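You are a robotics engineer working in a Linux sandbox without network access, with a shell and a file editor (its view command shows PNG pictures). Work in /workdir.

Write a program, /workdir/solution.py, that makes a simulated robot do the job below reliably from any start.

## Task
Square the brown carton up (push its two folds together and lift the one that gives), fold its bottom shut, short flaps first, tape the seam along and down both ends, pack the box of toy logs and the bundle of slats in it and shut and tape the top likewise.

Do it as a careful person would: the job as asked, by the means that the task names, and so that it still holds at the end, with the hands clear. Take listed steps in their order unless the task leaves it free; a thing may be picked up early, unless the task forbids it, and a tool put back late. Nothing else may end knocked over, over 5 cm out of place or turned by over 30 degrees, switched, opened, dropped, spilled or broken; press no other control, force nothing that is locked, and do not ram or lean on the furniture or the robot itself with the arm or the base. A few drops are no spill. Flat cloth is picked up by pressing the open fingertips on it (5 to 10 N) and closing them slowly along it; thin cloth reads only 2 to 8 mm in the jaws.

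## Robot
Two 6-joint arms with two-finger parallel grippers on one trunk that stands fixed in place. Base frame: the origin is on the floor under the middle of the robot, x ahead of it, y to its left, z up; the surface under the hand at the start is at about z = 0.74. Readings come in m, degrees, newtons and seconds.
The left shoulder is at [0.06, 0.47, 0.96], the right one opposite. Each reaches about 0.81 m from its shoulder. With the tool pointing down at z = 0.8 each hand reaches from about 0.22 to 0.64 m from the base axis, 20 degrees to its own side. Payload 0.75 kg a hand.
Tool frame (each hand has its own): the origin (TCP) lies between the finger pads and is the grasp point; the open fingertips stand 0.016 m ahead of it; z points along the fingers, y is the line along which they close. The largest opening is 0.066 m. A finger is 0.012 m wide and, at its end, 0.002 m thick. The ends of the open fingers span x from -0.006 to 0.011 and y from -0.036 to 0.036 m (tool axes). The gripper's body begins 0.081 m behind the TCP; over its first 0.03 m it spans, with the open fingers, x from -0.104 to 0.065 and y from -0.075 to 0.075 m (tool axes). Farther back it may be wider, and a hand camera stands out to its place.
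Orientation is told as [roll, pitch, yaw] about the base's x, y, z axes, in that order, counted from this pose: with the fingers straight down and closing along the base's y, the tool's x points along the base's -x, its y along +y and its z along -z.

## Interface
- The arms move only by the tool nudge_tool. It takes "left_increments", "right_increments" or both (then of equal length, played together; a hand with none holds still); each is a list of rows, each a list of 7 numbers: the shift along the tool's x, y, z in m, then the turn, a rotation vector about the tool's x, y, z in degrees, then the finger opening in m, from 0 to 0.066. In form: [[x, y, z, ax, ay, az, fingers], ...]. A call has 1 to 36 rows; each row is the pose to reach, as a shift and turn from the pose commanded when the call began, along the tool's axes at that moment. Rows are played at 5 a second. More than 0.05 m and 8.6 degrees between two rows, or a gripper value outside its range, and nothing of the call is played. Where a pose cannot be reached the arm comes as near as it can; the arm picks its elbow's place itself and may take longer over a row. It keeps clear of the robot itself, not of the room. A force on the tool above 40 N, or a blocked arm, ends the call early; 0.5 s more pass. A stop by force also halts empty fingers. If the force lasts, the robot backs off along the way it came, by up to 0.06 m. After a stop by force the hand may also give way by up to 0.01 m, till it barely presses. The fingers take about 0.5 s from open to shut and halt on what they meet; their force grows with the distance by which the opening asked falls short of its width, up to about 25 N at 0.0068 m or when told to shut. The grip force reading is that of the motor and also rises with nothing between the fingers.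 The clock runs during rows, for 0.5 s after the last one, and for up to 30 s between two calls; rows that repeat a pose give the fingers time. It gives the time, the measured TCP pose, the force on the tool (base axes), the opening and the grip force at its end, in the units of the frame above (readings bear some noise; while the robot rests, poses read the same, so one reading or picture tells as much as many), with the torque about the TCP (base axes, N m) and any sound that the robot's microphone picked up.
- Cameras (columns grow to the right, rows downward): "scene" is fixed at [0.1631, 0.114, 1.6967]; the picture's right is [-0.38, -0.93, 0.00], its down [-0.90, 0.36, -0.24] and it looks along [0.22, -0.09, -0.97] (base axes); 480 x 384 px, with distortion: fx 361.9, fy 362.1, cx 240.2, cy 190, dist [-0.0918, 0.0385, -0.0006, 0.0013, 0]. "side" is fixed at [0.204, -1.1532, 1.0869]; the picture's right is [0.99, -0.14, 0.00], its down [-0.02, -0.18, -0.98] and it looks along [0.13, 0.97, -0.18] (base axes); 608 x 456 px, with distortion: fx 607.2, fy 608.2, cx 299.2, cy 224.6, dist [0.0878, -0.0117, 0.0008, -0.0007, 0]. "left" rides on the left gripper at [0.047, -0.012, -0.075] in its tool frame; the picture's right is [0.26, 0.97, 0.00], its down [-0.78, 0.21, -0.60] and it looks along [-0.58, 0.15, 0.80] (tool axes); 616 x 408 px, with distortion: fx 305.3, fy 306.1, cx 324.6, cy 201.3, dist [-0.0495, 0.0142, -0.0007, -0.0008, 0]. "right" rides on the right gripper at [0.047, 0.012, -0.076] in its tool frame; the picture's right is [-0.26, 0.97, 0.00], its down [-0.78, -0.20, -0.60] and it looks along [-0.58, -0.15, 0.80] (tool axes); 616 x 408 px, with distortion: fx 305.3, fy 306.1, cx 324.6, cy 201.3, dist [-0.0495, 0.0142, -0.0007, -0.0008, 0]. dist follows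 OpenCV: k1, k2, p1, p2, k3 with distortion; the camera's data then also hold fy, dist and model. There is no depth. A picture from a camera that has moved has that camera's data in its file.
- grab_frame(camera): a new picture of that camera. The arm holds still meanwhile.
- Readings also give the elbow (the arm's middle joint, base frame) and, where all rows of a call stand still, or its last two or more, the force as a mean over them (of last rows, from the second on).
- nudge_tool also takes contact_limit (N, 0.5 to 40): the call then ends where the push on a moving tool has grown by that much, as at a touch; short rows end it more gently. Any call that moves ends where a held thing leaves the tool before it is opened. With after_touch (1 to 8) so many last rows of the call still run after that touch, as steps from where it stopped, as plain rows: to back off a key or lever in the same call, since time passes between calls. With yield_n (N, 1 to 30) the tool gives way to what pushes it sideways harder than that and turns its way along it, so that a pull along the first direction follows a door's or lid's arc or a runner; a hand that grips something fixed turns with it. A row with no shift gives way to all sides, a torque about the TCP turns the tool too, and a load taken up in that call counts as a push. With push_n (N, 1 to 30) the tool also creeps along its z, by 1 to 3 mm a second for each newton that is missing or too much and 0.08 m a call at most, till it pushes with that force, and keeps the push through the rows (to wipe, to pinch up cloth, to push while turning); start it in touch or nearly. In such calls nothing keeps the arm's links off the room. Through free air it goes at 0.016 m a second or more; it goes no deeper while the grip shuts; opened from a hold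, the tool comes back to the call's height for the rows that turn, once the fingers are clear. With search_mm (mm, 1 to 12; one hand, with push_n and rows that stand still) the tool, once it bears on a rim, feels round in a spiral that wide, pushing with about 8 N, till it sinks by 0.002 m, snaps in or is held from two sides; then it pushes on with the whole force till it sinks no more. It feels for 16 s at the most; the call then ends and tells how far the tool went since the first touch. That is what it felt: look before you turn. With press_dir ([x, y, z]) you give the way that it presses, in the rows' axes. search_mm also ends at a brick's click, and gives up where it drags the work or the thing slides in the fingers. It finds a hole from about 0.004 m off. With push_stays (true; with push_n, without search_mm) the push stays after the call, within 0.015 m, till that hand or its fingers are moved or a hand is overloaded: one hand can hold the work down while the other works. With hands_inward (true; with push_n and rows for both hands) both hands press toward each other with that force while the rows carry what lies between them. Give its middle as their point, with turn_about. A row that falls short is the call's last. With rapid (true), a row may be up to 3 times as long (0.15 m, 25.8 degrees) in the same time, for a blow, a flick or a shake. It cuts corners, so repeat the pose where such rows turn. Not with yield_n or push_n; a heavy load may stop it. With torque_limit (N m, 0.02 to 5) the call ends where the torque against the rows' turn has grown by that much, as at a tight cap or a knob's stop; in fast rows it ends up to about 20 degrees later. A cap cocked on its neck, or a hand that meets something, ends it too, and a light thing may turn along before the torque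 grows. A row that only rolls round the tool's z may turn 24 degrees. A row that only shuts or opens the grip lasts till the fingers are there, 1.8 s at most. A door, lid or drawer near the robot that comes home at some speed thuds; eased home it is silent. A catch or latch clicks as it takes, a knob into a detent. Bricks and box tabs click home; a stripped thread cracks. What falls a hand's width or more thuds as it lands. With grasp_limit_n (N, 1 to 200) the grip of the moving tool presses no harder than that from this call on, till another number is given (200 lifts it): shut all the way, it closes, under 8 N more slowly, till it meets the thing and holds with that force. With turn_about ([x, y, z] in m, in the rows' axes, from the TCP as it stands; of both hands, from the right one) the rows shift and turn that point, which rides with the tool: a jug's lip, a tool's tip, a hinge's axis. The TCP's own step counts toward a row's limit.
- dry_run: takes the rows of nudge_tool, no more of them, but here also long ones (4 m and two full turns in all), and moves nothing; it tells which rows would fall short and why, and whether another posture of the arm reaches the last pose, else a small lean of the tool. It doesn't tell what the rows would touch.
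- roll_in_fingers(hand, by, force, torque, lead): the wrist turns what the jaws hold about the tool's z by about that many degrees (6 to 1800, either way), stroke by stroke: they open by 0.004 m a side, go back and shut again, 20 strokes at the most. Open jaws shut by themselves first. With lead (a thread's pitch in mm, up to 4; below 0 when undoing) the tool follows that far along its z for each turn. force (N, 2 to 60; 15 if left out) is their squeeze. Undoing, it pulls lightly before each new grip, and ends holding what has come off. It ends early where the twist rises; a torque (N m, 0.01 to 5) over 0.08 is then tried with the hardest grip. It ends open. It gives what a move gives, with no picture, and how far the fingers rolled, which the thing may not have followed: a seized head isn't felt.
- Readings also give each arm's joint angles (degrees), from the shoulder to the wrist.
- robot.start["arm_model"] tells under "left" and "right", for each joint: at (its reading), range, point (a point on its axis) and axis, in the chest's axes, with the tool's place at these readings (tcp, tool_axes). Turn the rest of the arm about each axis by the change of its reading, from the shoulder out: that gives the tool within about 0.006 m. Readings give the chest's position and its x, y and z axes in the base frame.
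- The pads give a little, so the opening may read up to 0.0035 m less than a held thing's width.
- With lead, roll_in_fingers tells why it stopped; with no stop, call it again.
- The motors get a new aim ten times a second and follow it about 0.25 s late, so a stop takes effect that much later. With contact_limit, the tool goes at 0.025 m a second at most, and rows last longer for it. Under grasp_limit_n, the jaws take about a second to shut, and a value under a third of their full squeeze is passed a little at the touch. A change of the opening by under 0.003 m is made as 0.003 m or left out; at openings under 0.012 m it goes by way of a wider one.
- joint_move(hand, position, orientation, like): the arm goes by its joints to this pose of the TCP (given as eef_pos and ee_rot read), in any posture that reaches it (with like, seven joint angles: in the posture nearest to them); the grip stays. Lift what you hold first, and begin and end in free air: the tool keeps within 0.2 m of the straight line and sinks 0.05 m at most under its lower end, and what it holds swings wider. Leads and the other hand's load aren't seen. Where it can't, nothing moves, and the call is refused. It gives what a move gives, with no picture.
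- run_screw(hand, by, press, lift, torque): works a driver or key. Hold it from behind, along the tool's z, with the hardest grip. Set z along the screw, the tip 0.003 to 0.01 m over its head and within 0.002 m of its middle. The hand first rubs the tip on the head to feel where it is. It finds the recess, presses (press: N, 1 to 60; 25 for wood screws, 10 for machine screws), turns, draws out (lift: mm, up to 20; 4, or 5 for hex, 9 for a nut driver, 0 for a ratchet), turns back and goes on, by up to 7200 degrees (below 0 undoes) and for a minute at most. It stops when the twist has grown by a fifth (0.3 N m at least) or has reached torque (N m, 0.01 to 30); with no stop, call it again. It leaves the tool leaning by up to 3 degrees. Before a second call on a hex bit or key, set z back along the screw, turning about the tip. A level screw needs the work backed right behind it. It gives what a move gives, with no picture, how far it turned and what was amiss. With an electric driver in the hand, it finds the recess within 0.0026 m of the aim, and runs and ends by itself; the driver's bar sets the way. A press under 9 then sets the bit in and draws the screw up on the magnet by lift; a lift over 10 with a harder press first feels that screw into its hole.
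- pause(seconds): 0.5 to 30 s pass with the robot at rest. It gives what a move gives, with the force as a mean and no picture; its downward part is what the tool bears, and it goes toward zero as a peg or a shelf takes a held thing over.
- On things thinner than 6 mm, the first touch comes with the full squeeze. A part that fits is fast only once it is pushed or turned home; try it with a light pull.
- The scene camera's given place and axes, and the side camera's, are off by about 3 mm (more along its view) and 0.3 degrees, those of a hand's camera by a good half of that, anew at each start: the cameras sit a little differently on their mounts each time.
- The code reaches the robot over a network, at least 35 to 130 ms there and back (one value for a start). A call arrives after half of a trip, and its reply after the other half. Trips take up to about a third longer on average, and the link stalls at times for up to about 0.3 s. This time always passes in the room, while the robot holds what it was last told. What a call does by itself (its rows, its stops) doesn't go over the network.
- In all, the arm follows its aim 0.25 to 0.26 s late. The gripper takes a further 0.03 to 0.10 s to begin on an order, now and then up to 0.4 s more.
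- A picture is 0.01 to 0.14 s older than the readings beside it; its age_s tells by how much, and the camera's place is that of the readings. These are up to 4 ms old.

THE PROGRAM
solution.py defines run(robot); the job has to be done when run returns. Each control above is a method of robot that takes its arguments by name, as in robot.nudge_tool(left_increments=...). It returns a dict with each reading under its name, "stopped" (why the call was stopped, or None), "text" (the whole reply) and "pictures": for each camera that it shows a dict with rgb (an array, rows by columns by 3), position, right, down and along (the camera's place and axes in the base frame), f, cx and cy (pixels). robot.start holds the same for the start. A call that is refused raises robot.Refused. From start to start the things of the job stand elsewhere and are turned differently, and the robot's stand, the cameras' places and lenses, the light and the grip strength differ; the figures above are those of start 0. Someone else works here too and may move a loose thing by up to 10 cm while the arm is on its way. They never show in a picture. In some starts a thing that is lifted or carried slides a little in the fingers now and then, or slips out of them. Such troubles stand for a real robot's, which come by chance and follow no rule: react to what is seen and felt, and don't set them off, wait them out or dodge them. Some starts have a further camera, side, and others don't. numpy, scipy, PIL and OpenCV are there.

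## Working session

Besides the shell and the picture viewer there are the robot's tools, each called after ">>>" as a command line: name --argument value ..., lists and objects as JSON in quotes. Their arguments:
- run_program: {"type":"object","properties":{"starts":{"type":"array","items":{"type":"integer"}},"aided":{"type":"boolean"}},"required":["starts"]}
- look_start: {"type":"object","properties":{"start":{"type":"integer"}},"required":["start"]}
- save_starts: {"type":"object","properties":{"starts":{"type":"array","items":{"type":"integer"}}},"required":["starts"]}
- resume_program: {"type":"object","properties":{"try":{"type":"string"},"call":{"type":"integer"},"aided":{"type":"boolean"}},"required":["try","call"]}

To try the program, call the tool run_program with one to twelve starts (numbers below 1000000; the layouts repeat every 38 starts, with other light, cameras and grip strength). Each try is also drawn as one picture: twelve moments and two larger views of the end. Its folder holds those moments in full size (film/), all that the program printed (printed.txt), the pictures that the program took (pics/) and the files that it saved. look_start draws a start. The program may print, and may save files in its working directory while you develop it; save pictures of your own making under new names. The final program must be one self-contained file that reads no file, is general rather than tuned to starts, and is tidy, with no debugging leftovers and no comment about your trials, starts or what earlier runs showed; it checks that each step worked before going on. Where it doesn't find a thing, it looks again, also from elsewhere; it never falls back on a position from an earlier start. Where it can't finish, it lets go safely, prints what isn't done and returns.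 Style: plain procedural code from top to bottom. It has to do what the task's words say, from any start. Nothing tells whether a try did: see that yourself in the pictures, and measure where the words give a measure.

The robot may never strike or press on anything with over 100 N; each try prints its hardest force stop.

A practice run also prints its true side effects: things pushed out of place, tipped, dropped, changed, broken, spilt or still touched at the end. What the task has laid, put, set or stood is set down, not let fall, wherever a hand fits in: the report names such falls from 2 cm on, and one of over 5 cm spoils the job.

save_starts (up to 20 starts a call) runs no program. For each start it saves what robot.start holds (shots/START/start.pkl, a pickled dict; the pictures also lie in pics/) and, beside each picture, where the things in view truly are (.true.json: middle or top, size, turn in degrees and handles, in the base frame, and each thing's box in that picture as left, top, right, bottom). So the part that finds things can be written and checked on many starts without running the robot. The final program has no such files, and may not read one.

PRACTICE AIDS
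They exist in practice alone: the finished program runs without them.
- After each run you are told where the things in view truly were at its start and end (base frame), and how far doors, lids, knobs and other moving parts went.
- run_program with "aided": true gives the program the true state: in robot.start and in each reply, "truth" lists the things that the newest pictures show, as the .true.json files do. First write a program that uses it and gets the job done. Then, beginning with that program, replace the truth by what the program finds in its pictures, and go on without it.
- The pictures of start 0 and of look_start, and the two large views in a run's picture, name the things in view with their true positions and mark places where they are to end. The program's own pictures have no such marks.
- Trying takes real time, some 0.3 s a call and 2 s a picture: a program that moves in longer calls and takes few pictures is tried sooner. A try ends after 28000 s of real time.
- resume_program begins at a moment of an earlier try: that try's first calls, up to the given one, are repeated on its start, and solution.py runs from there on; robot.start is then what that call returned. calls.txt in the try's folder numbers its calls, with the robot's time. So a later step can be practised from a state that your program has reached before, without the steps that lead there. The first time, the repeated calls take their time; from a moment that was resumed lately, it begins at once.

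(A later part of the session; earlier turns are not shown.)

View /workdir/v/a.png

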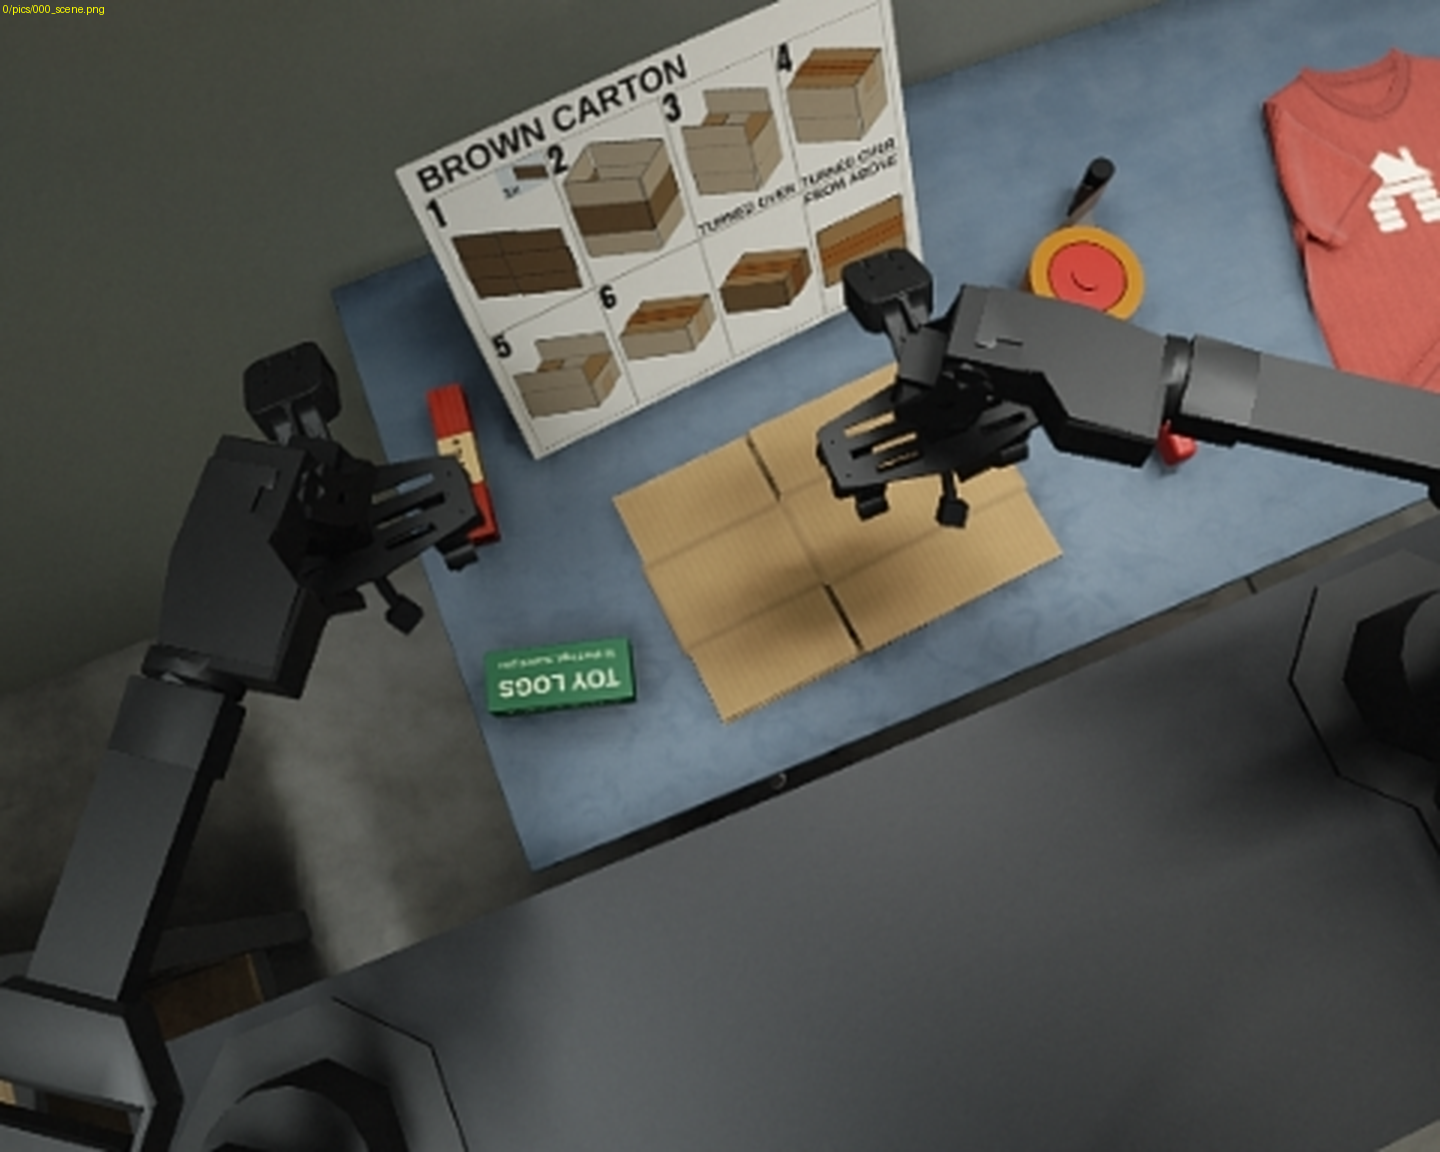

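View /workdir/v/b.png

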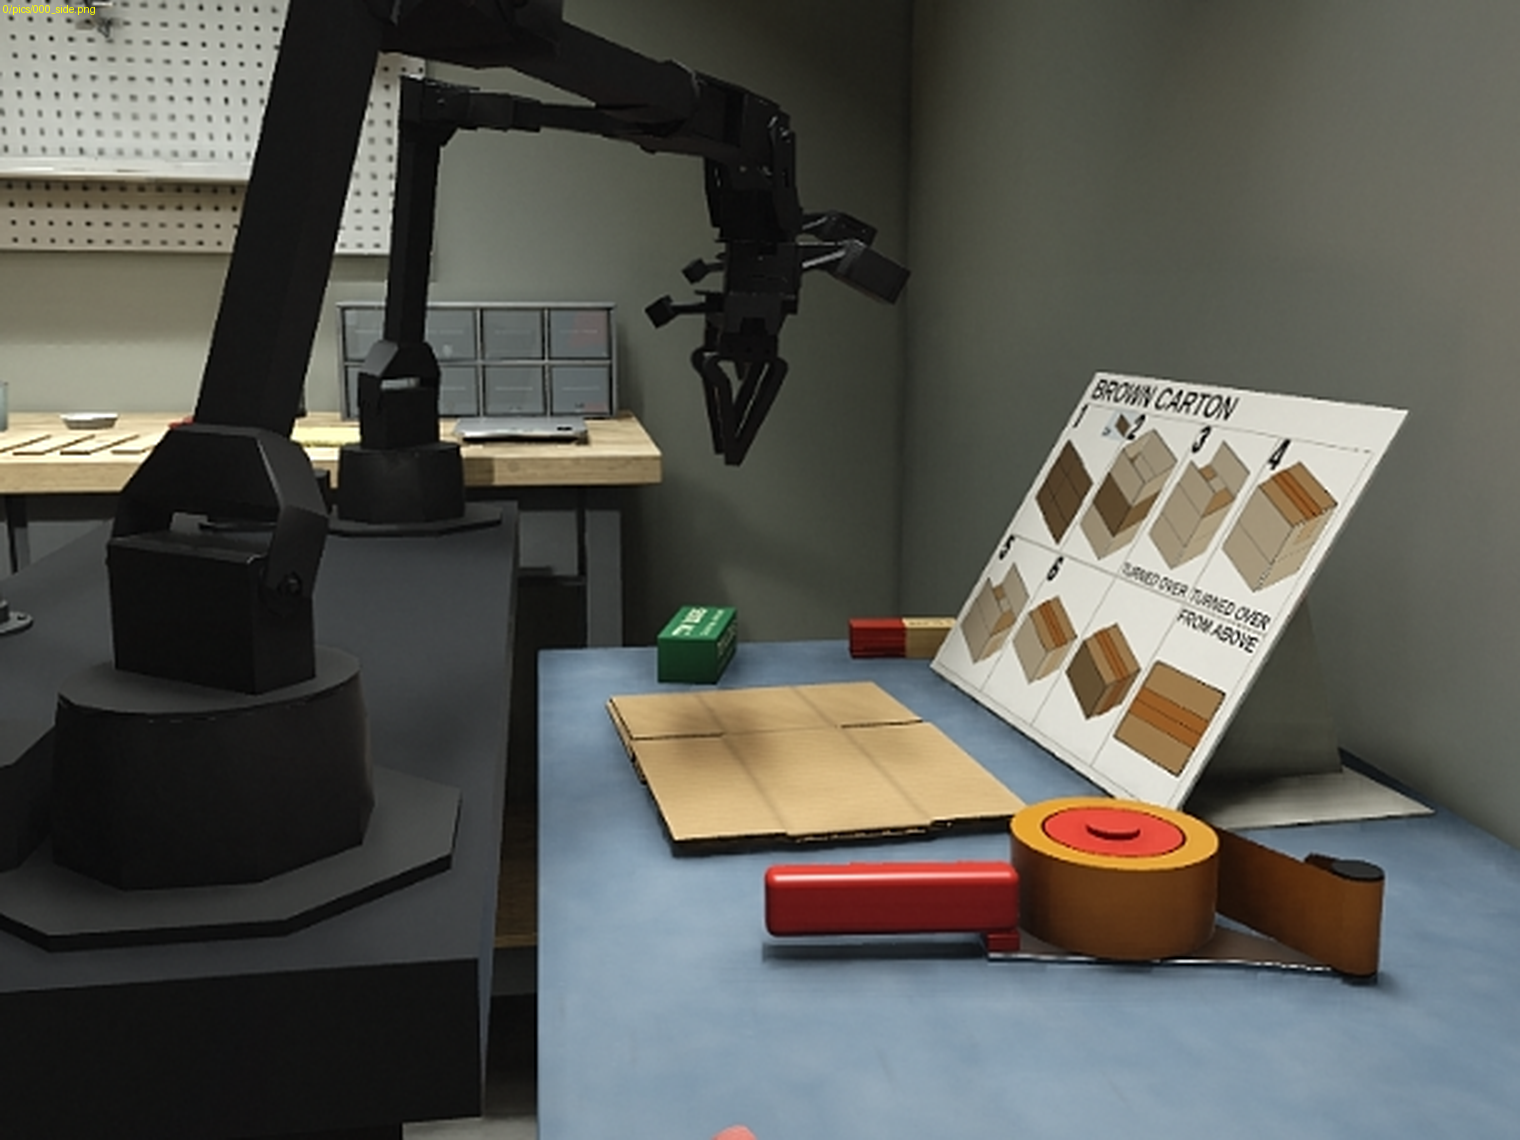

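View /workdir/v/c.png

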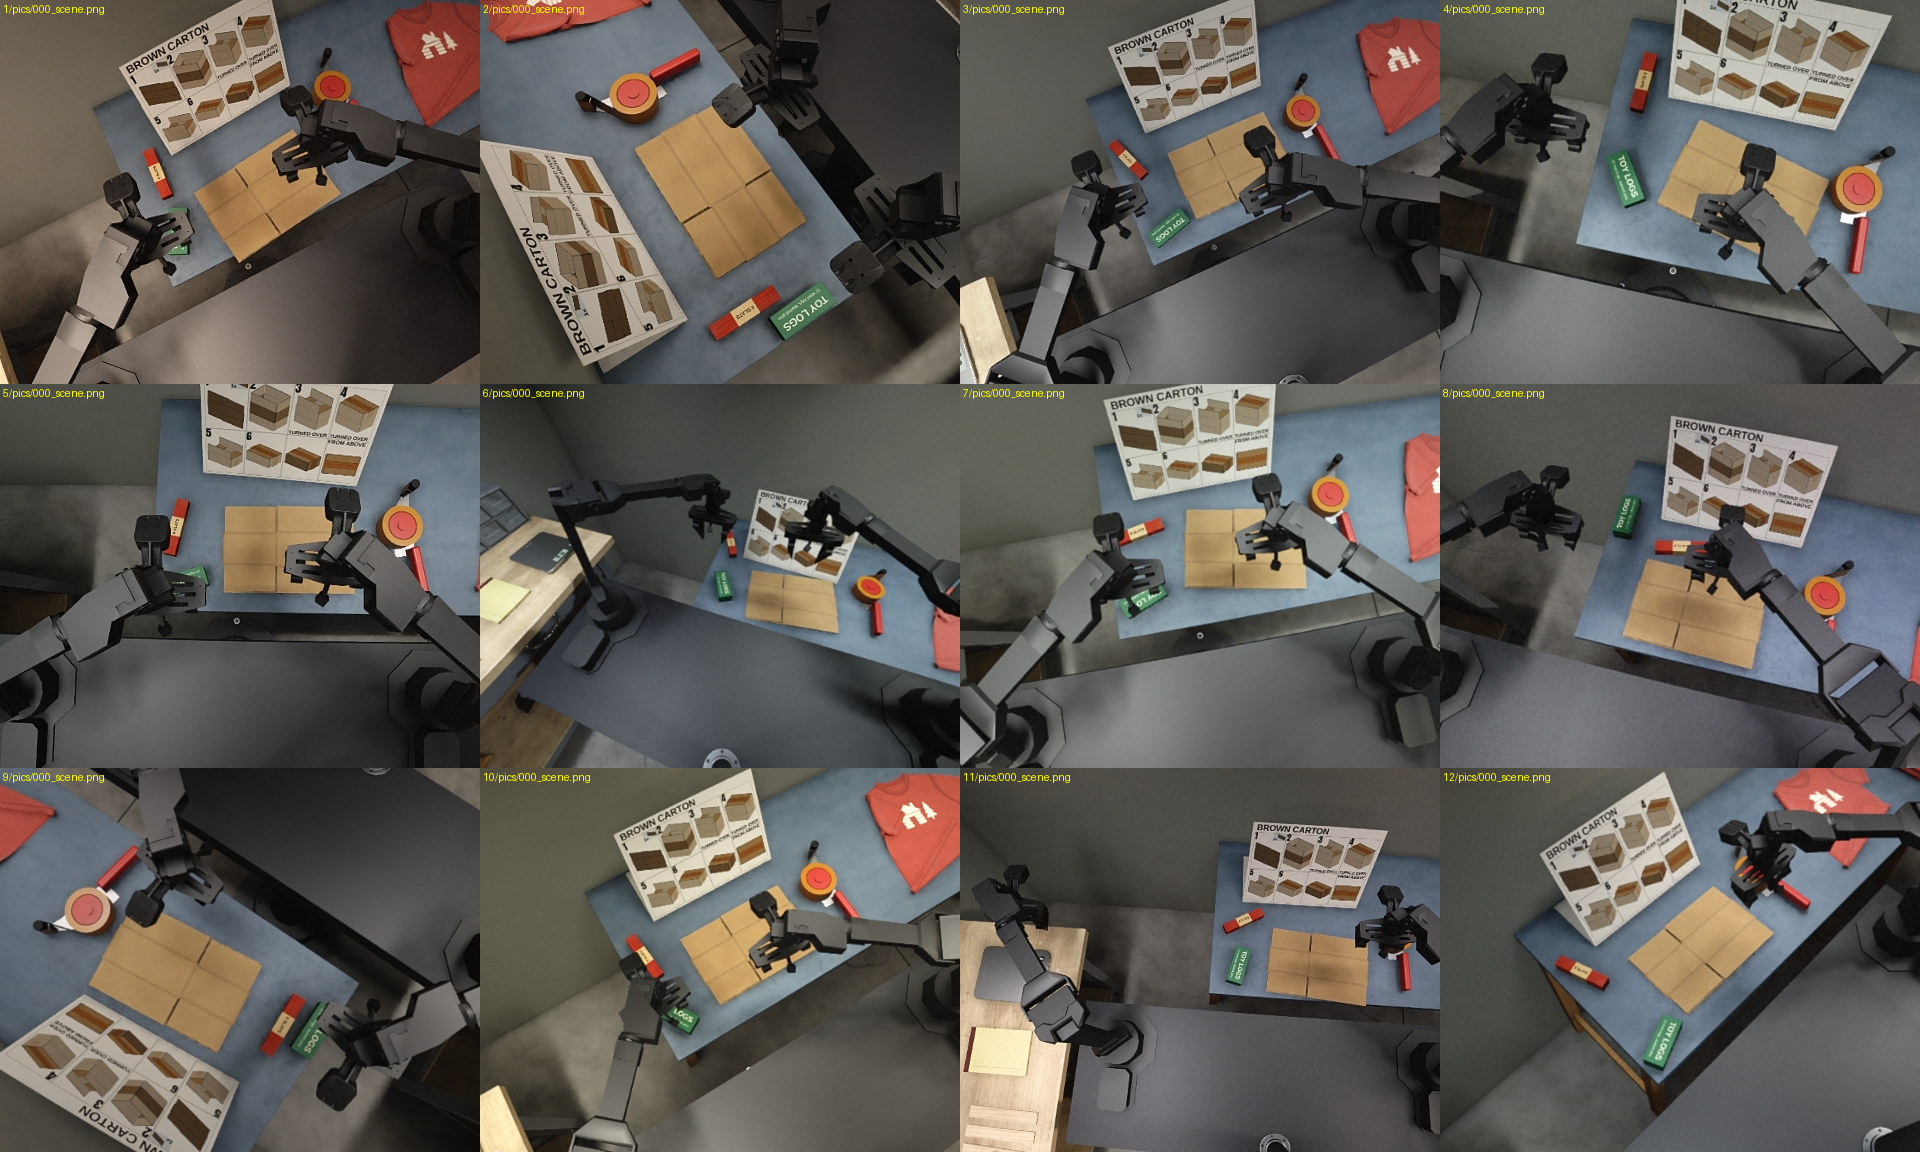

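```bash
cd /workdir; cat > tools/tab.py <<'E'
import json,pickle,glob,numpy as np
for s in range(38):
    T={}
    for f in glob.glob(f'shots/{s}/pics/*.true.json'):
        for t in json.load(open(f))['things']: T[t['name']]=t
    d=pickle.load(open(f'shots/{s}/start.pkl','rb'))
    def g(n):
        t=T.get(n)
        return 'none' if t is None else f"{t['centre']} y{t.get('yaw')}"
    print(s,'C',g('brown carton'),T['brown carton']['size'],'L',g('box of toy logs'),'S',g('bundle of slats'),'leaf',g('carton leaflet'), [n for n in T if 'carton' not in n and n not in('box of toy logs','bundle of slats')])
print()
for s in range(38):
    d=pickle.load(open(f'shots/{s}/start.pkl','rb'))
    p=d['scene'] if 'scene' in d else d['pictures']['scene']
    sd=d.get('side')
    print(s,d['left_eef_pos'],d['right_eef_pos'],d['chest position'],'sc',p['position'],p['f'],p['rgb'].shape,'side',None if sd is None else (sd['position'],sd['f']), 'L',d['left']['f'],d['left']['rgb'].shape, d['arm_model']['left']['point'][1])
E
python3 tools/tab.py; python3 -c "
import pickle
d=pickle.load(open('shots/0/start.pkl','rb'));print(d.keys())"
```

```text
0 C [0.377, -0.025, 0.742] y-85.0 [0.21, 0.091, 0.004] L [0.342, 0.185, 0.761] y74.0 S [0.563, 0.203, 0.755] y174.0 leaf [0.663, -0.061, 0.873] y-84.0 []
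1 C [0.351, -0.058, 0.742] y-84.0 [0.21, 0.091, 0.004] L [0.373, 0.138, 0.761] y-25.0 S [0.55, 0.123, 0.755] y-3.0 leaf [0.702, -0.135, 0.873] y-85.0 []
2 C [0.437, -0.01, 0.742] y-90.0 [0.21, 0.091, 0.004] L [0.446, 0.238, 0.761] y2.0 S [0.542, 0.18, 0.755] y0.0 leaf [0.741, -0.08, 0.873] y-90.0 ['red tape gun']
3 C [0.437, -0.06, 0.742] y-90.0 [0.21, 0.091, 0.004] L [0.33, 0.129, 0.761] y106.0 S [0.581, 0.163, 0.755] y-160.0 leaf none []
4 C [0.465, -0.077, 0.742] y-105.0 [0.21, 0.091, 0.004] L [0.419, 0.133, 0.761] y-147.0 S [0.667, 0.146, 0.755] y178.0 leaf [0.741, -0.13, 0.873] y-90.0 ['red tape gun']
5 C [0.414, -0.074, 0.742] y-90.0 [0.21, 0.091, 0.004] L [0.32, 0.132, 0.761] y108.0 S [0.465, 0.156, 0.755] y-12.0 leaf none ['red tape gun']
6 C [0.366, -0.028, 0.742] y-83.0 [0.21, 0.091, 0.004] L [0.338, 0.179, 0.761] y-152.0 S [0.58, 0.22, 0.755] y-156.0 leaf [0.616, -0.067, 0.873] y-92.0 ['red tape gun']
7 C [0.453, -0.109, 0.742] y-101.0 [0.21, 0.091, 0.004] L [0.344, 0.132, 0.761] y112.0 S [0.537, 0.12, 0.755] y-79.0 leaf none ['red tape gun']
8 C [0.39, -0.014, 0.742] y-91.0 [0.21, 0.091, 0.004] L [0.619, 0.177, 0.761] y2.0 S [0.558, -0.003, 0.755] y-79.0 leaf [0.741, -0.13, 0.873] y-90.0 ['red tape gun']
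9 C [0.47, -0.034, 0.742] y-83.0 [0.21, 0.091, 0.004] L [0.404, 0.237, 0.761] y0.0 S [0.434, 0.17, 0.755] y3.0 leaf [0.715, -0.038, 0.873] y-84.0 ['red tape gun']
10 C [0.487, -0.06, 0.742] y-90.0 [0.21, 0.091, 0.004] L [0.408, 0.164, 0.761] y-151.0 S [0.603, 0.158, 0.755] y6.0 leaf none []
dict_keys(['stopped', 'text', 'time_s', 'left_eef_pos', 'left_ee_rot', 'left_ft_force', 'left_moment', 'left_gripper_width', 'left_grasp_force', 'left_joint angles', 'left_elbow', 'right_eef_pos', 'right_ee_rot', 'right_ft_force', 'right_moment', 'right_gripper_width', 'right_grasp_force', 'right_joint angles', 'right_elbow', 'chest position', 'chest axes', 'pictures', 'arm_model'])Traceback (most recent call last):
  File "/workdir/tools/tab.py", line 10, in <module>
    print(s,'C',g('brown carton'),T['brown carton']['size'],'L',g('box of toy logs'),'S',g('bundle of slats'),'leaf',g('carton leaflet'), [n for n in T if 'carton' not in n and n not in('box of toy logs','bundle of slats')])
                                  ~^^^^^^^^^^^^^^^^
KeyError: 'brown carton'
```

```bash
cd /workdir; cat > tools/tab.py <<'E'
import json,pickle,glob,numpy as np
for s in range(38):
    T={}
    for f in glob.glob(f'shots/{s}/pics/*.true.json'):
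        for t in json.load(open(f))['things']: T[t['name']]=t
    d=pickle.load(open(f'shots/{s}/start.pkl','rb'))
    def g(n):
        t=T.get(n)
        return 'none' if t is None else f"{t['centre']} y{t.get('yaw')}"
    print(s,'C',g('brown carton'),'L',g('box of toy logs'),'S',g('bundle of slats'),'leaf',g('carton leaflet'),'G',g('red tape gun'), [n for n in T if 'carton' not in n and n not in('box of toy logs','bundle of slats','red tape gun')])
    if s in(2,4): print(T['red tape gun'])
print()
for s in range(38):
    d=pickle.load(open(f'shots/{s}/start.pkl','rb'))
    P=d['pictures']
    p=P['scene']
    sd=P.get('side')
    print(s,d['left_eef_pos'],d['right_eef_pos'],d['chest position'],'sc',p['position'],p['f'],p['rgb'].shape[:2],'side',None if sd is None else (sd['position'],sd['f']), 'L',P['left']['f'],P['left']['rgb'].shape[:2], d['arm_model']['left']['point'][1])
E
python3 tools/tab.py
```

```text
0 C [0.377, -0.025, 0.742] y-85.0 L [0.342, 0.185, 0.761] y74.0 S [0.563, 0.203, 0.755] y174.0 leaf [0.663, -0.061, 0.873] y-84.0 G none []
1 C [0.351, -0.058, 0.742] y-84.0 L [0.373, 0.138, 0.761] y-25.0 S [0.55, 0.123, 0.755] y-3.0 leaf [0.702, -0.135, 0.873] y-85.0 G none []
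2 C [0.437, -0.01, 0.742] y-90.0 L [0.446, 0.238, 0.761] y2.0 S [0.542, 0.18, 0.755] y0.0 leaf [0.741, -0.08, 0.873] y-90.0 G [0.456, -0.364, 0.769] y0.0 []
{'name': 'red tape gun', 'centre': [0.456, -0.364, 0.769], 'size': [0.307, 0.125, 0.058], 'yaw': 0.0, 'tilt': 0, 'foot_top_z': [0.74, 0.798], 'handles': [[0.362, -0.382, 0.769]]}
3 C [0.437, -0.06, 0.742] y-90.0 L [0.33, 0.129, 0.761] y106.0 S [0.581, 0.163, 0.755] y-160.0 leaf none G none []
4 C [0.465, -0.077, 0.742] y-105.0 L [0.419, 0.133, 0.761] y-147.0 S [0.667, 0.146, 0.755] y178.0 leaf [0.741, -0.13, 0.873] y-90.0 G [0.462, -0.408, 0.769] y-1.0 []
{'name': 'red tape gun', 'centre': [0.462, -0.408, 0.769], 'size': [0.307, 0.125, 0.058], 'yaw': -1.0, 'tilt': 0, 'foot_top_z': [0.74, 0.798], 'handles': [[0.368, -0.424, 0.769]]}
5 C [0.414, -0.074, 0.742] y-90.0 L [0.32, 0.132, 0.761] y108.0 S [0.465, 0.156, 0.755] y-12.0 leaf none G [0.442, -0.448, 0.769] y11.0 []
6 C [0.366, -0.028, 0.742] y-83.0 L [0.338, 0.179, 0.761] y-152.0 S [0.58, 0.22, 0.755] y-156.0 leaf [0.616, -0.067, 0.873] y-92.0 G [0.464, -0.397, 0.769] y-1.0 []
7 C [0.453, -0.109, 0.742] y-101.0 L [0.344, 0.132, 0.761] y112.0 S [0.537, 0.12, 0.755] y-79.0 leaf none G [0.506, -0.455, 0.769] y3.0 []
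8 C [0.39, -0.014, 0.742] y-91.0 L [0.619, 0.177, 0.761] y2.0 S [0.558, -0.003, 0.755] y-79.0 leaf [0.741, -0.13, 0.873] y-90.0 G [0.456, -0.414, 0.769] y0.0 []
9 C [0.47, -0.034, 0.742] y-83.0 L [0.404, 0.237, 0.761] y0.0 S [0.434, 0.17, 0.755] y3.0 leaf [0.715, -0.038, 0.873] y-84.0 G [0.435, -0.359, 0.769] y-8.0 []
10 C [0.487, -0.06, 0.742] y-90.0 L [0.408, 0.164, 0.761] y-151.0 S [0.603, 0.158, 0.755] y6.0 leaf none G none []
11 C none L [0.345, 0.126, 0.761] y167.0 S [0.512, 0.115, 0.755] y-60.0 leaf none G none ['packing scale tare button', 'packing scale']
12 C [0.437, -0.06, 0.742] y-90.0 L [0.308, 0.143, 0.761] y113.0 S [0.601, 0.161, 0.755] y-162.0 leaf none G [0.456, -0.414, 0.769] y0.0 ['packing scale tare button', 'packing scale']
13 C [0.422, -0.073, 0.742] y-79.0 L [0.394, 0.123, 0.761] y-18.0 S [0.588, 0.141, 0.755] y-156.0 leaf none G [0.521, -0.423, 0.769] y-2.0 []
14 C none L [0.338, 0.101, 0.761] y156.0 S [0.568, 0.156, 0.755] y167.0 leaf none G [0.456, -0.414, 0.769] y0.0 ['packing scale tare button', 'packing scale']
15 C [0.37, 0.005, 0.742] y-63.0 L [0.375, 0.195, 0.761] y173.0 S [0.575, 0.217, 0.755] y176.0 leaf [0.685, -0.037, 0.873] y-85.0 G none []
16 C [0.379, -0.05, 0.742] y-91.0 L [0.38, 0.14, 0.761] y64.0 S [0.563, 0.175, 0.755] y-4.0 leaf [0.668, -0.151, 0.873] y-91.0 G [0.46, -0.455, 0.769] y2.0 []
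17 C [0.366, -0.071, 0.742] y-60.0 L [0.345, 0.134, 0.761] y147.0 S [0.504, 0.153, 0.755] y151.0 leaf none G [0.463, -0.435, 0.769] y10.0 []
18 C [0.428, -0.045, 0.742] y-117.0 L [0.351, 0.155, 0.761] y-19.0 S [0.51, 0.15, 0.755] y-150.0 leaf none G none []
19 C [0.445, -0.086, 0.742] y-76.0 L [0.338, 0.125, 0.761] y75.0 S [0.486, 0.12, 0.755] y-25.0 leaf [0.748, -0.158, 0.873] y-90.0 G [0.445, -0.442, 0.769] y-2.0 []
20 C [0.474, -0.014, 0.742] y-107.0 L [0.428, 0.179, 0.761] y10.0 S [0.567, 0.25, 0.755] y0.0 leaf none G none []
21 C [0.409, -0.095, 0.742] y-112.0 L [0.324, 0.134, 0.761] y106.0 S [0.511, 0.116, 0.755] y173.0 leaf none G [0.457, -0.418, 0.769] y-5.0 []
22 C [0.394, -0.119, 0.742] y-85.0 L [0.373, 0.108, 0.761] y23.0 S [0.569, 0.15, 0.755] y-1.0 leaf none G [0.471, -0.444, 0.769] y6.0 []
23 C [0.459, 0.027, 0.742] y-85.0 L [0.336, 0.201, 0.761] y15.0 S [0.505, 0.199, 0.755] y-165.0 leaf [0.73, 0.004, 0.873] y-91.0 G [0.466, -0.391, 0.769] y4.0 []
24 C [0.437, -0.06, 0.742] y-90.0 L [0.316, 0.128, 0.761] y1.0 S [0.542, 0.13, 0.755] y0.0 leaf none G [0.456, -0.414, 0.769] y0.0 []
25 C none L [0.33, 0.11, 0.761] y14.0 S [0.51, 0.156, 0.755] y17.0 leaf [0.745, -0.126, 0.873] y-91.0 G [0.433, -0.442, 0.769] y-3.0 []
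26 C [0.437, -0.06, 0.742] y-90.0 L [0.389, 0.152, 0.761] y-119.0 S [0.561, 0.147, 0.755] y-42.0 leaf none G none ['packing scale tare button', 'packing scale']
27 C [0.371, -0.078, 0.742] y-92.0 L [0.414, 0.138, 0.761] y-17.0 S [0.581, 0.147, 0.755] y-163.0 leaf none G [0.438, -0.444, 0.769] y13.0 []
28 C [0.379, -0.077, 0.742] y-91.0 L [0.391, 0.114, 0.761] y5.0 S [0.544, 0.119, 0.755] y-123.0 leaf none G [0.523, -0.456, 0.769] y3.0 []
29 C none L [0.479, 0.252, 0.761] y-80.0 S [0.576, 0.104, 0.755] y-83.0 leaf [0.736, -0.011, 0.873] y-86.0 G [0.449, -0.348, 0.769] y-2.0 []
30 C [0.47, -0.003, 0.742] y-104.0 L [0.34, 0.246, 0.761] y-84.0 S [0.508, 0.219, 0.755] y123.0 leaf none G [0.432, -0.353, 0.769] y2.0 []
31 C [0.437, -0.06, 0.742] y-90.0 L [0.367, 0.13, 0.761] y0.0 S [0.522, 0.156, 0.755] y6.0 leaf none G [0.456, -0.415, 0.769] y0.0 []
32 C none L [0.397, 0.136, 0.761] y109.0 S [0.575, 0.123, 0.755] y-20.0 leaf none G none ['packing scale tare button', 'packing scale', 'notepad', 'right finishing bench drawer']
33 C [0.422, -0.094, 0.742] y-111.0 L [0.444, 0.103, 0.761] y157.0 S [0.643, 0.16, 0.755] y32.0 leaf none G [0.443, -0.438, 0.769] y-6.0 []
34 C [0.448, -0.068, 0.742] y-91.0 L [0.335, 0.148, 0.761] y7.0 S [0.499, 0.132, 0.755] y35.0 leaf none G none []
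35 C [0.416, -0.083, 0.742] y-85.0 L [0.415, 0.152, 0.761] y-59.0 S [0.637, 0.129, 0.755] y51.0 leaf none G [0.455, -0.425, 0.769] y1.0 []
36 C [0.437, 0.04, 0.742] y-90.0 L [0.388, 0.241, 0.761] y-43.0 S [0.554, 0.267, 0.755] y-27.0 leaf none G none []
37 C none L [0.383, 0.118, 0.761] y106.0 S [0.518, 0.118, 0.755] y33.0 leaf none G none ['packing scale tare button', 'packing scale']

0 [0.4004, 0.2435, 1.0094] [0.3377, -0.1056, 0.9795] [0.0001, 0.0002, 0.96] sc [0.1631 0.114  1.6967] 361.9 (384, 480) side (array([ 0.204 , -1.1532,  1.0869]), 607.2) L 305.3 (408, 616) [0.06, 0.47, 0.0]
1 [0.3156, 0.1613, 1.0668] [0.3131, -0.1665, 1.0549] [-0.0001, 0.0002, 0.96] sc [0.1877 0.0399 1.7274] 357.3 (384, 480) side (array([ 0.2227, -0.8259,  1.2198]), 548.3) L 305.3 (408, 616) [0.06, 0.47, 0.0]
2 [0.3558, 0.2199, 1.057] [0.3485, -0.0577, 1.0094] [-0.0, -0.0002, 0.9601] sc [0.6205 0.2132 1.6722] 450.2 (384, 480) side (array([0.218 , 0.764 , 1.1601]), 607.2) L 305.3 (408, 616) [0.06, 0.47, 0.0]
3 [0.3676, 0.2004, 1.0458] [0.271, -0.1034, 1.0679] [0.0002, 0.0, 0.96] sc [0.2312 0.0769 1.7249] 319.6 (384, 480) side (array([-0.0032, -1.1492,  1.13  ]), 607.2) L 305.3 (408, 616) [0.06, 0.47, 0.0]
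4 [0.4275, 0.2286, 0.983] [0.3352, -0.1129, 1.0019] [-0.0004, -0.0, 0.9601] sc [ 0.2588 -0.0385  1.7134] 415.4 (384, 480) side (array([0.1248, 0.6767, 1.0789]), 596.1) L 305.3 (408, 616) [0.06, 0.47, 0.0]
5 [0.2665, 0.1148, 1.0754] [0.3168, -0.1585, 1.0685] [0.0, -0.0001, 0.96] sc [ 0.2337 -0.0111  1.7187] 371.8 (384, 480) side (array([ 0.1359, -0.8256,  1.0817]), 595.5) L 305.3 (408, 616) [0.06, 0.47, 0.0]
6 [0.3781, 0.2335, 0.9781] [0.3466, -0.0711, 1.0219] [-0.0001, -0.0001, 0.9599] sc [-0.1365  0.0241  1.4986] 218.2 (384, 480) side (array([0.5606, 0.007 , 1.7151]), 455.8) L 305.3 (408, 616) [0.06, 0.47, 0.0]
7 [0.3346, 0.1153, 1.0505] [0.376, -0.1823, 1.0071] [0.0001, 0.0001, 0.9599] sc [ 2.2210e-01 -1.6000e-03  1.7278e+00] 350.2 (384, 480) side (array([ 0.1855, -0.8613,  1.1375]), 607.2) L 305.3 (408, 616) [0.06, 0.47, 0.0]
8 [0.3979, 0.24, 0.9889] [0.3978, -0.1296, 0.9703] [0.0, -0.0001, 0.9599] sc [ 0.0955 -0.1097  1.691 ] 368.4 (384, 480) side (array([0.1261, 0.7588, 1.0513]), 591.6) L 305.3 (408, 616) [0.06, 0.47, 0.0]
9 [0.395, 0.2544, 0.9978] [0.3281, -0.1324, 0.9936] [0.0001, 0.0001, 0.9601] sc [0.4783 0.0782 1.7339] 422.3 (384, 480) side (array([-0.0197, -1.0787,  1.1955]), 607.2) L 305.3 (408, 616) [0.06, 0.47, 0.0]
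10 [0.3689, 0.1956, 0.9985] [0.3401, -0.0974, 1.0314] [0.0001, -0.0001, 0.9599] sc [0.1053 0.2009 2.0254] 466.6 (384, 480) side (array([ 0.2309, -0.7997,  1.1978]), 575.7) L 305.3 (408, 616) [0.06, 0.47, 0.0]
11 [0.3374, 0.7063, 1.0534] [0.3656, -0.2027, 1.0355] [-0.0001, 0.0, 0.9599] sc [0.0577 0.2369 1.8913] 340.3 (384, 480) side (array([ 0.2137, -0.7788,  1.2142]), 542.4) L 305.3 (408, 616) [0.06, 0.47, 0.0]
12 [0.3185, 0.7223, 0.9588] [0.3168, -0.1587, 1.0672] [0.0002, 0.0001, 0.9598] sc [0.0097 0.38   1.8626] 466.6 (384, 480) side (array([-0.086 ,  1.1012,  1.1467]), 607.2) L 305.3 (408, 616) [0.06, 0.47, 0.0]
13 [0.3842, 0.1655, 0.9838] [0.328, -0.1336, 1.0154] [-0.0001, -0.0001, 0.9601] sc [0.2004 0.0087 1.684 ] 376.5 (384, 480) side (array([ 0.2457, -0.8433,  1.0542]), 591.4) L 305.3 (408, 616) [0.06, 0.47, 0.0]
14 [0.3236, 0.7182, 0.9954] [0.371, -0.1929, 1.0083] [0.0001, 0.0, 0.96] sc [0.0706 0.4956 1.8537] 466.6 (384, 480) side (array([ 0.1353, -1.117 ,  1.1952]), 607.2) L 305.3 (408, 616) [0.06, 0.47, 0.0]
15 [0.4559, 0.3081, 0.9978] [0.283, -0.0631, 1.0469] [-0.0, -0.0, 0.9601] sc [0.1682 0.0717 1.7026] 369.2 (384, 480) side (array([0.0824, 0.743 , 1.163 ]), 607.2) L 305.3 (408, 616) [0.06, 0.47, 0.0]
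16 [0.3564, 0.2199, 1.0339] [0.3952, -0.1366, 0.9734] [-0.0001, -0.0, 0.96] sc [0.1167 0.0165 1.6927] 413.9 (384, 480) side (array([0.1756, 0.7067, 1.1888]), 598.3) L 305.3 (408, 616) [0.06, 0.47, 0.0]
17 [0.3393, 0.1012, 1.0298] [0.322, -0.1469, 1.0469] [0.0, -0.0001, 0.9601] sc [0.1535 0.1077 1.6747] 339.9 (384, 480) side (array([ 0.2615, -0.8336,  1.1338]), 590.1) L 305.3 (408, 616) [0.06, 0.47, 0.0]
18 [0.3252, 0.1404, 1.0201] [0.2758, -0.0897, 1.0657] [-0.0001, 0.0001, 0.9599] sc [ 0.4489 -0.3549  1.6515] 385.6 (384, 480) side (array([-0.2055,  0.4028,  1.2272]), 607.2) L 305.3 (408, 616) [0.06, 0.47, 0.0]
19 [0.2766, 0.0889, 1.0718] [0.3801, -0.1726, 0.9879] [0.0, 0.0001, 0.9601] sc [ 0.0736 -0.0373  1.6964] 389.2 (384, 480) side (array([ 0.2409, -0.8882,  1.0717]), 592.3) L 305.3 (408, 616) [0.06, 0.47, 0.0]
20 [0.3718, 0.2645, 1.0529] [0.2854, -0.0508, 1.0296] [-0.0001, 0.0, 0.96] sc [0.2393 0.0287 1.6992] 411.0 (384, 480) side (array([-0.1348,  0.4901,  1.2135]), 607.2) L 305.3 (408, 616) [0.06, 0.47, 0.0]
21 [0.333, 0.1208, 1.0046] [0.3101, -0.1715, 1.07] [-0.0001, 0.0001, 0.9599] sc [0.2069 0.0805 1.7045] 326.2 (384, 480) side (array([0.0594, 0.6319, 1.194 ]), 592.9) L 305.3 (408, 616) [0.06, 0.47, 0.0]
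22 [0.3352, 0.1142, 1.0112] [0.355, -0.2219, 1.0777] [0.0001, -0.0001, 0.96] sc [0.2016 0.0344 1.7232] 354.1 (384, 480) side (array([0.1479, 0.6914, 1.0551]), 589.1) L 305.3 (408, 616) [0.06, 0.47, 0.0]
23 [0.3686, 0.2724, 0.9842] [0.3388, -0.1029, 1.001] [0.0002, 0.0001, 0.9599] sc [0.1899 0.0301 1.7209] 394.3 (384, 480) side (array([0.214 , 0.8075, 1.1147]), 585.2) L 305.3 (408, 616) [0.06, 0.47, 0.0]
24 [0.2645, 0.1202, 1.0769] [0.3297, -0.1291, 1.0558] [0.0001, 0.0, 0.96] sc [0.211  0.0386 1.7233] 319.0 (384, 480) side (array([0.217 , 0.7071, 1.148 ]), 563.3) L 305.3 (408, 616) [0.06, 0.47, 0.0]
25 [0.3281, 0.1343, 1.0437] [0.3349, -0.1145, 0.995] [-0.0001, 0.0001, 0.96] sc [0.1895 0.0796 1.7014] 318.2 (384, 480) side (array([ 0.075 , -0.8253,  1.098 ]), 607.2) L 305.3 (408, 616) [0.06, 0.47, 0.0]
26 [0.3198, 0.7223, 0.9905] [0.3152, -0.1617, 1.0451] [-0.0, 0.0001, 0.9598] sc [0.084  0.4551 1.8505] 466.6 (384, 480) side (array([ 0.0943, -0.6908,  1.2784]), 536.0) L 305.3 (408, 616) [0.06, 0.47, 0.0]
27 [0.3356, 0.1124, 1.0377] [0.3905, -0.1483, 0.972] [0.0003, 0.0, 0.9601] sc [ 0.1376 -0.0553  1.7171] 392.0 (384, 480) side (array([ 0.1355, -0.83  ,  1.1648]), 582.5) L 305.3 (408, 616) [0.06, 0.47, 0.0]
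28 [0.3396, 0.1005, 1.0261] [0.3649, -0.2038, 0.9685] [0.0001, -0.0001, 0.96] sc [ 0.0704 -0.1875  1.6679] 450.4 (384, 480) side (array([ 0.0923, -0.807 ,  1.1217]), 607.2) L 305.3 (408, 616) [0.06, 0.47, 0.0]
29 [0.4477, 0.3206, 0.9818] [0.3329, -0.1205, 0.9981] [-0.0, -0.0, 0.9599] sc [0.2083 0.1503 1.6988] 387.8 (384, 480) side (array([ 0.1859, -0.709 ,  1.1748]), 565.2) L 305.3 (408, 616) [0.06, 0.47, 0.0]
30 [0.3613, 0.2107, 1.017] [0.2821, -0.0661, 1.0588] [-0.0001, -0.0001, 0.9601] sc [0.0542 0.3993 2.0281] 466.6 (384, 480) side (array([0.1444, 0.833 , 1.0903]), 607.2) L 305.3 (408, 616) [0.06, 0.47, 0.0]
31 [0.3763, 0.1819, 1.0042] [0.3306, -0.1266, 0.9923] [-0.0, 0.0001, 0.9601] sc [ 0.4803 -0.1119  1.7239] 306.8 (384, 480) side (array([ 0.1605, -0.7923,  1.2065]), 578.7) L 305.3 (408, 616) [0.06, 0.47, 0.0]
32 [0.3303, 0.7112, 0.9987] [0.3274, -0.1344, 1.0094] [-0.0001, 0.0001, 0.9601] sc [0.2617 0.0971 1.911 ] 394.0 (384, 480) side (array([ 0.0317, -0.6927,  1.1849]), 537.2) L 305.3 (408, 616) [0.06, 0.47, 0.0]
33 [0.3331, 0.1217, 1.0484] [0.3188, -0.1546, 1.0488] [-0.0001, 0.0001, 0.9599] sc [0.1809 0.0197 1.6963] 401.9 (384, 480) side (array([0.1156, 0.9994, 1.2703]), 607.2) L 305.3 (408, 616) [0.06, 0.47, 0.0]
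34 [0.3924, 0.1437, 0.9703] [0.2662, -0.1156, 1.0665] [0.0001, -0.0001, 0.96] sc [ 0.172  -0.0904  1.7192] 432.7 (384, 480) side (array([ 0.0552, -0.8173,  1.0497]), 607.2) L 305.3 (408, 616) [0.06, 0.47, 0.0]
35 [0.3156, 0.1605, 1.0324] [0.3158, -0.1608, 1.0562] [0.0001, -0.0, 0.9601] sc [0.2192 0.0915 1.714 ] 338.3 (384, 480) side (array([-0.0065, -0.7182,  1.2105]), 545.1) L 305.3 (408, 616) [0.06, 0.47, 0.0]
36 [0.4148, 0.2623, 0.9668] [0.2895, -0.0177, 1.059] [-0.0001, 0.0, 0.9601] sc [ 0.2616 -0.1872  1.688 ] 392.9 (384, 480) side (array([-0.0915, -0.9373,  1.3031]), 607.2) L 305.3 (408, 616) [0.06, 0.47, 0.0]
37 [0.3301, 0.7117, 0.9902] [0.3747, -0.186, 1.0078] [-0.0003, -0.0001, 0.9598] sc [0.012  0.3118 1.8688] 356.4 (384, 480) side (array([ 0.3112, -0.7386,  1.3118]), 516.6) L 305.3 (408, 616) [0.06, 0.47, 0.0]
```

```bash
cd /workdir; cat > tools/geo.py <<'E'
import numpy as np, cv2, json, pickle
from PIL import Image
def load(png):
    p=json.load(open(png[:-4]+'.json')); p['rgb']=np.array(Image.open(png).convert('RGB')); return p
def project(p,P):
    P=np.asarray(P,float); d=P-np.array(p['position'])
    x=d@np.array(p['right']);y=d@np.array(p['down']);z=d@np.array(p['along'])
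    zz=np.where(z>1e-3,z,np.nan)
    x=x/zz;y=y/zz
    k1,k2,p1,p2,k3=p.get('dist',[0]*5)
    r2=x*x+y*y; k=1+k1*r2+k2*r2**2+k3*r2**3
    xd=x*k+2*p1*x*y+p2*(r2+2*x*x); yd=y*k+p1*(r2+2*y*y)+2*p2*x*y
    return np.stack([p['f']*xd+p['cx'],p.get('fy',p['f'])*yd+p['cy']],-1)
def ray(p,uv):
    uv=np.asarray(uv,float).reshape(-1,1,2)
    K=np.array([[p['f'],0,p['cx']],[0,p.get('fy',p['f']),p['cy']],[0,0,1]])
    n=cv2.undistortPoints(uv,K,np.array(p.get('dist',[0]*5),float)).reshape(-1,2)
    return n[:,:1]*np.array(p['right'])+n[:,1:]*np.array(p['down'])+np.array(p['along'])
def onplane(p,uv,z):
    r=ray(p,uv); o=np.array(p['position']); return o+r*((z-o[2])/r[:,2:])
def ortho(p,z=0.745,x0=0.1,x1=0.9,y0=-0.7,y1=0.45,res=0.002,grid=True):
    xs=np.arange(x1,x0,-res); ys=np.arange(y1,y0,-res)
    X,Y=np.meshgrid(xs,ys,indexing='ij')
    uv=project(p,np.stack([X,Y,np.full_like(X,z)],-1)).astype(np.float32)
    uv=np.nan_to_num(uv,nan=-1)
    im=cv2.remap(p['rgb'],uv[...,0],uv[...,1],cv2.INTER_CUBIC)
    if grid:
        for x in np.arange(np.ceil(x0*10)/10,x1,0.1):
            for y in np.arange(np.ceil(y0*10)/10,y1,0.1):
                cv2.drawMarker(im,(int(round((y1-y)/res)),int(round((x1-x)/res))),(255,255,0) if abs(y)>1e-6 else (0,255,255),cv2.MARKER_CROSS,5)
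    return im
E
cat > tools/o1.py <<'E'
import sys; sys.path.insert(0,'tools')
from geo import *
for part in range(2):
    ims=[]
    for s in range(part*20,min(38,part*20+20)):
        im=ortho(load(f'shots/{s}/pics/000_scene.png'),res=0.0025).copy()
        cv2.putText(im,str(s),(5,20),0,0.7,(255,255,0),2); ims.append(im)
    while len(ims)<20: ims.append(ims[0]*0)
    Image.fromarray(np.vstack([np.hstack(ims[i*4:i*4+4]) for i in range(5)])).save(f'v/o{part}.png')
E
python3 tools/o1.py
```

```text
(no output)
```

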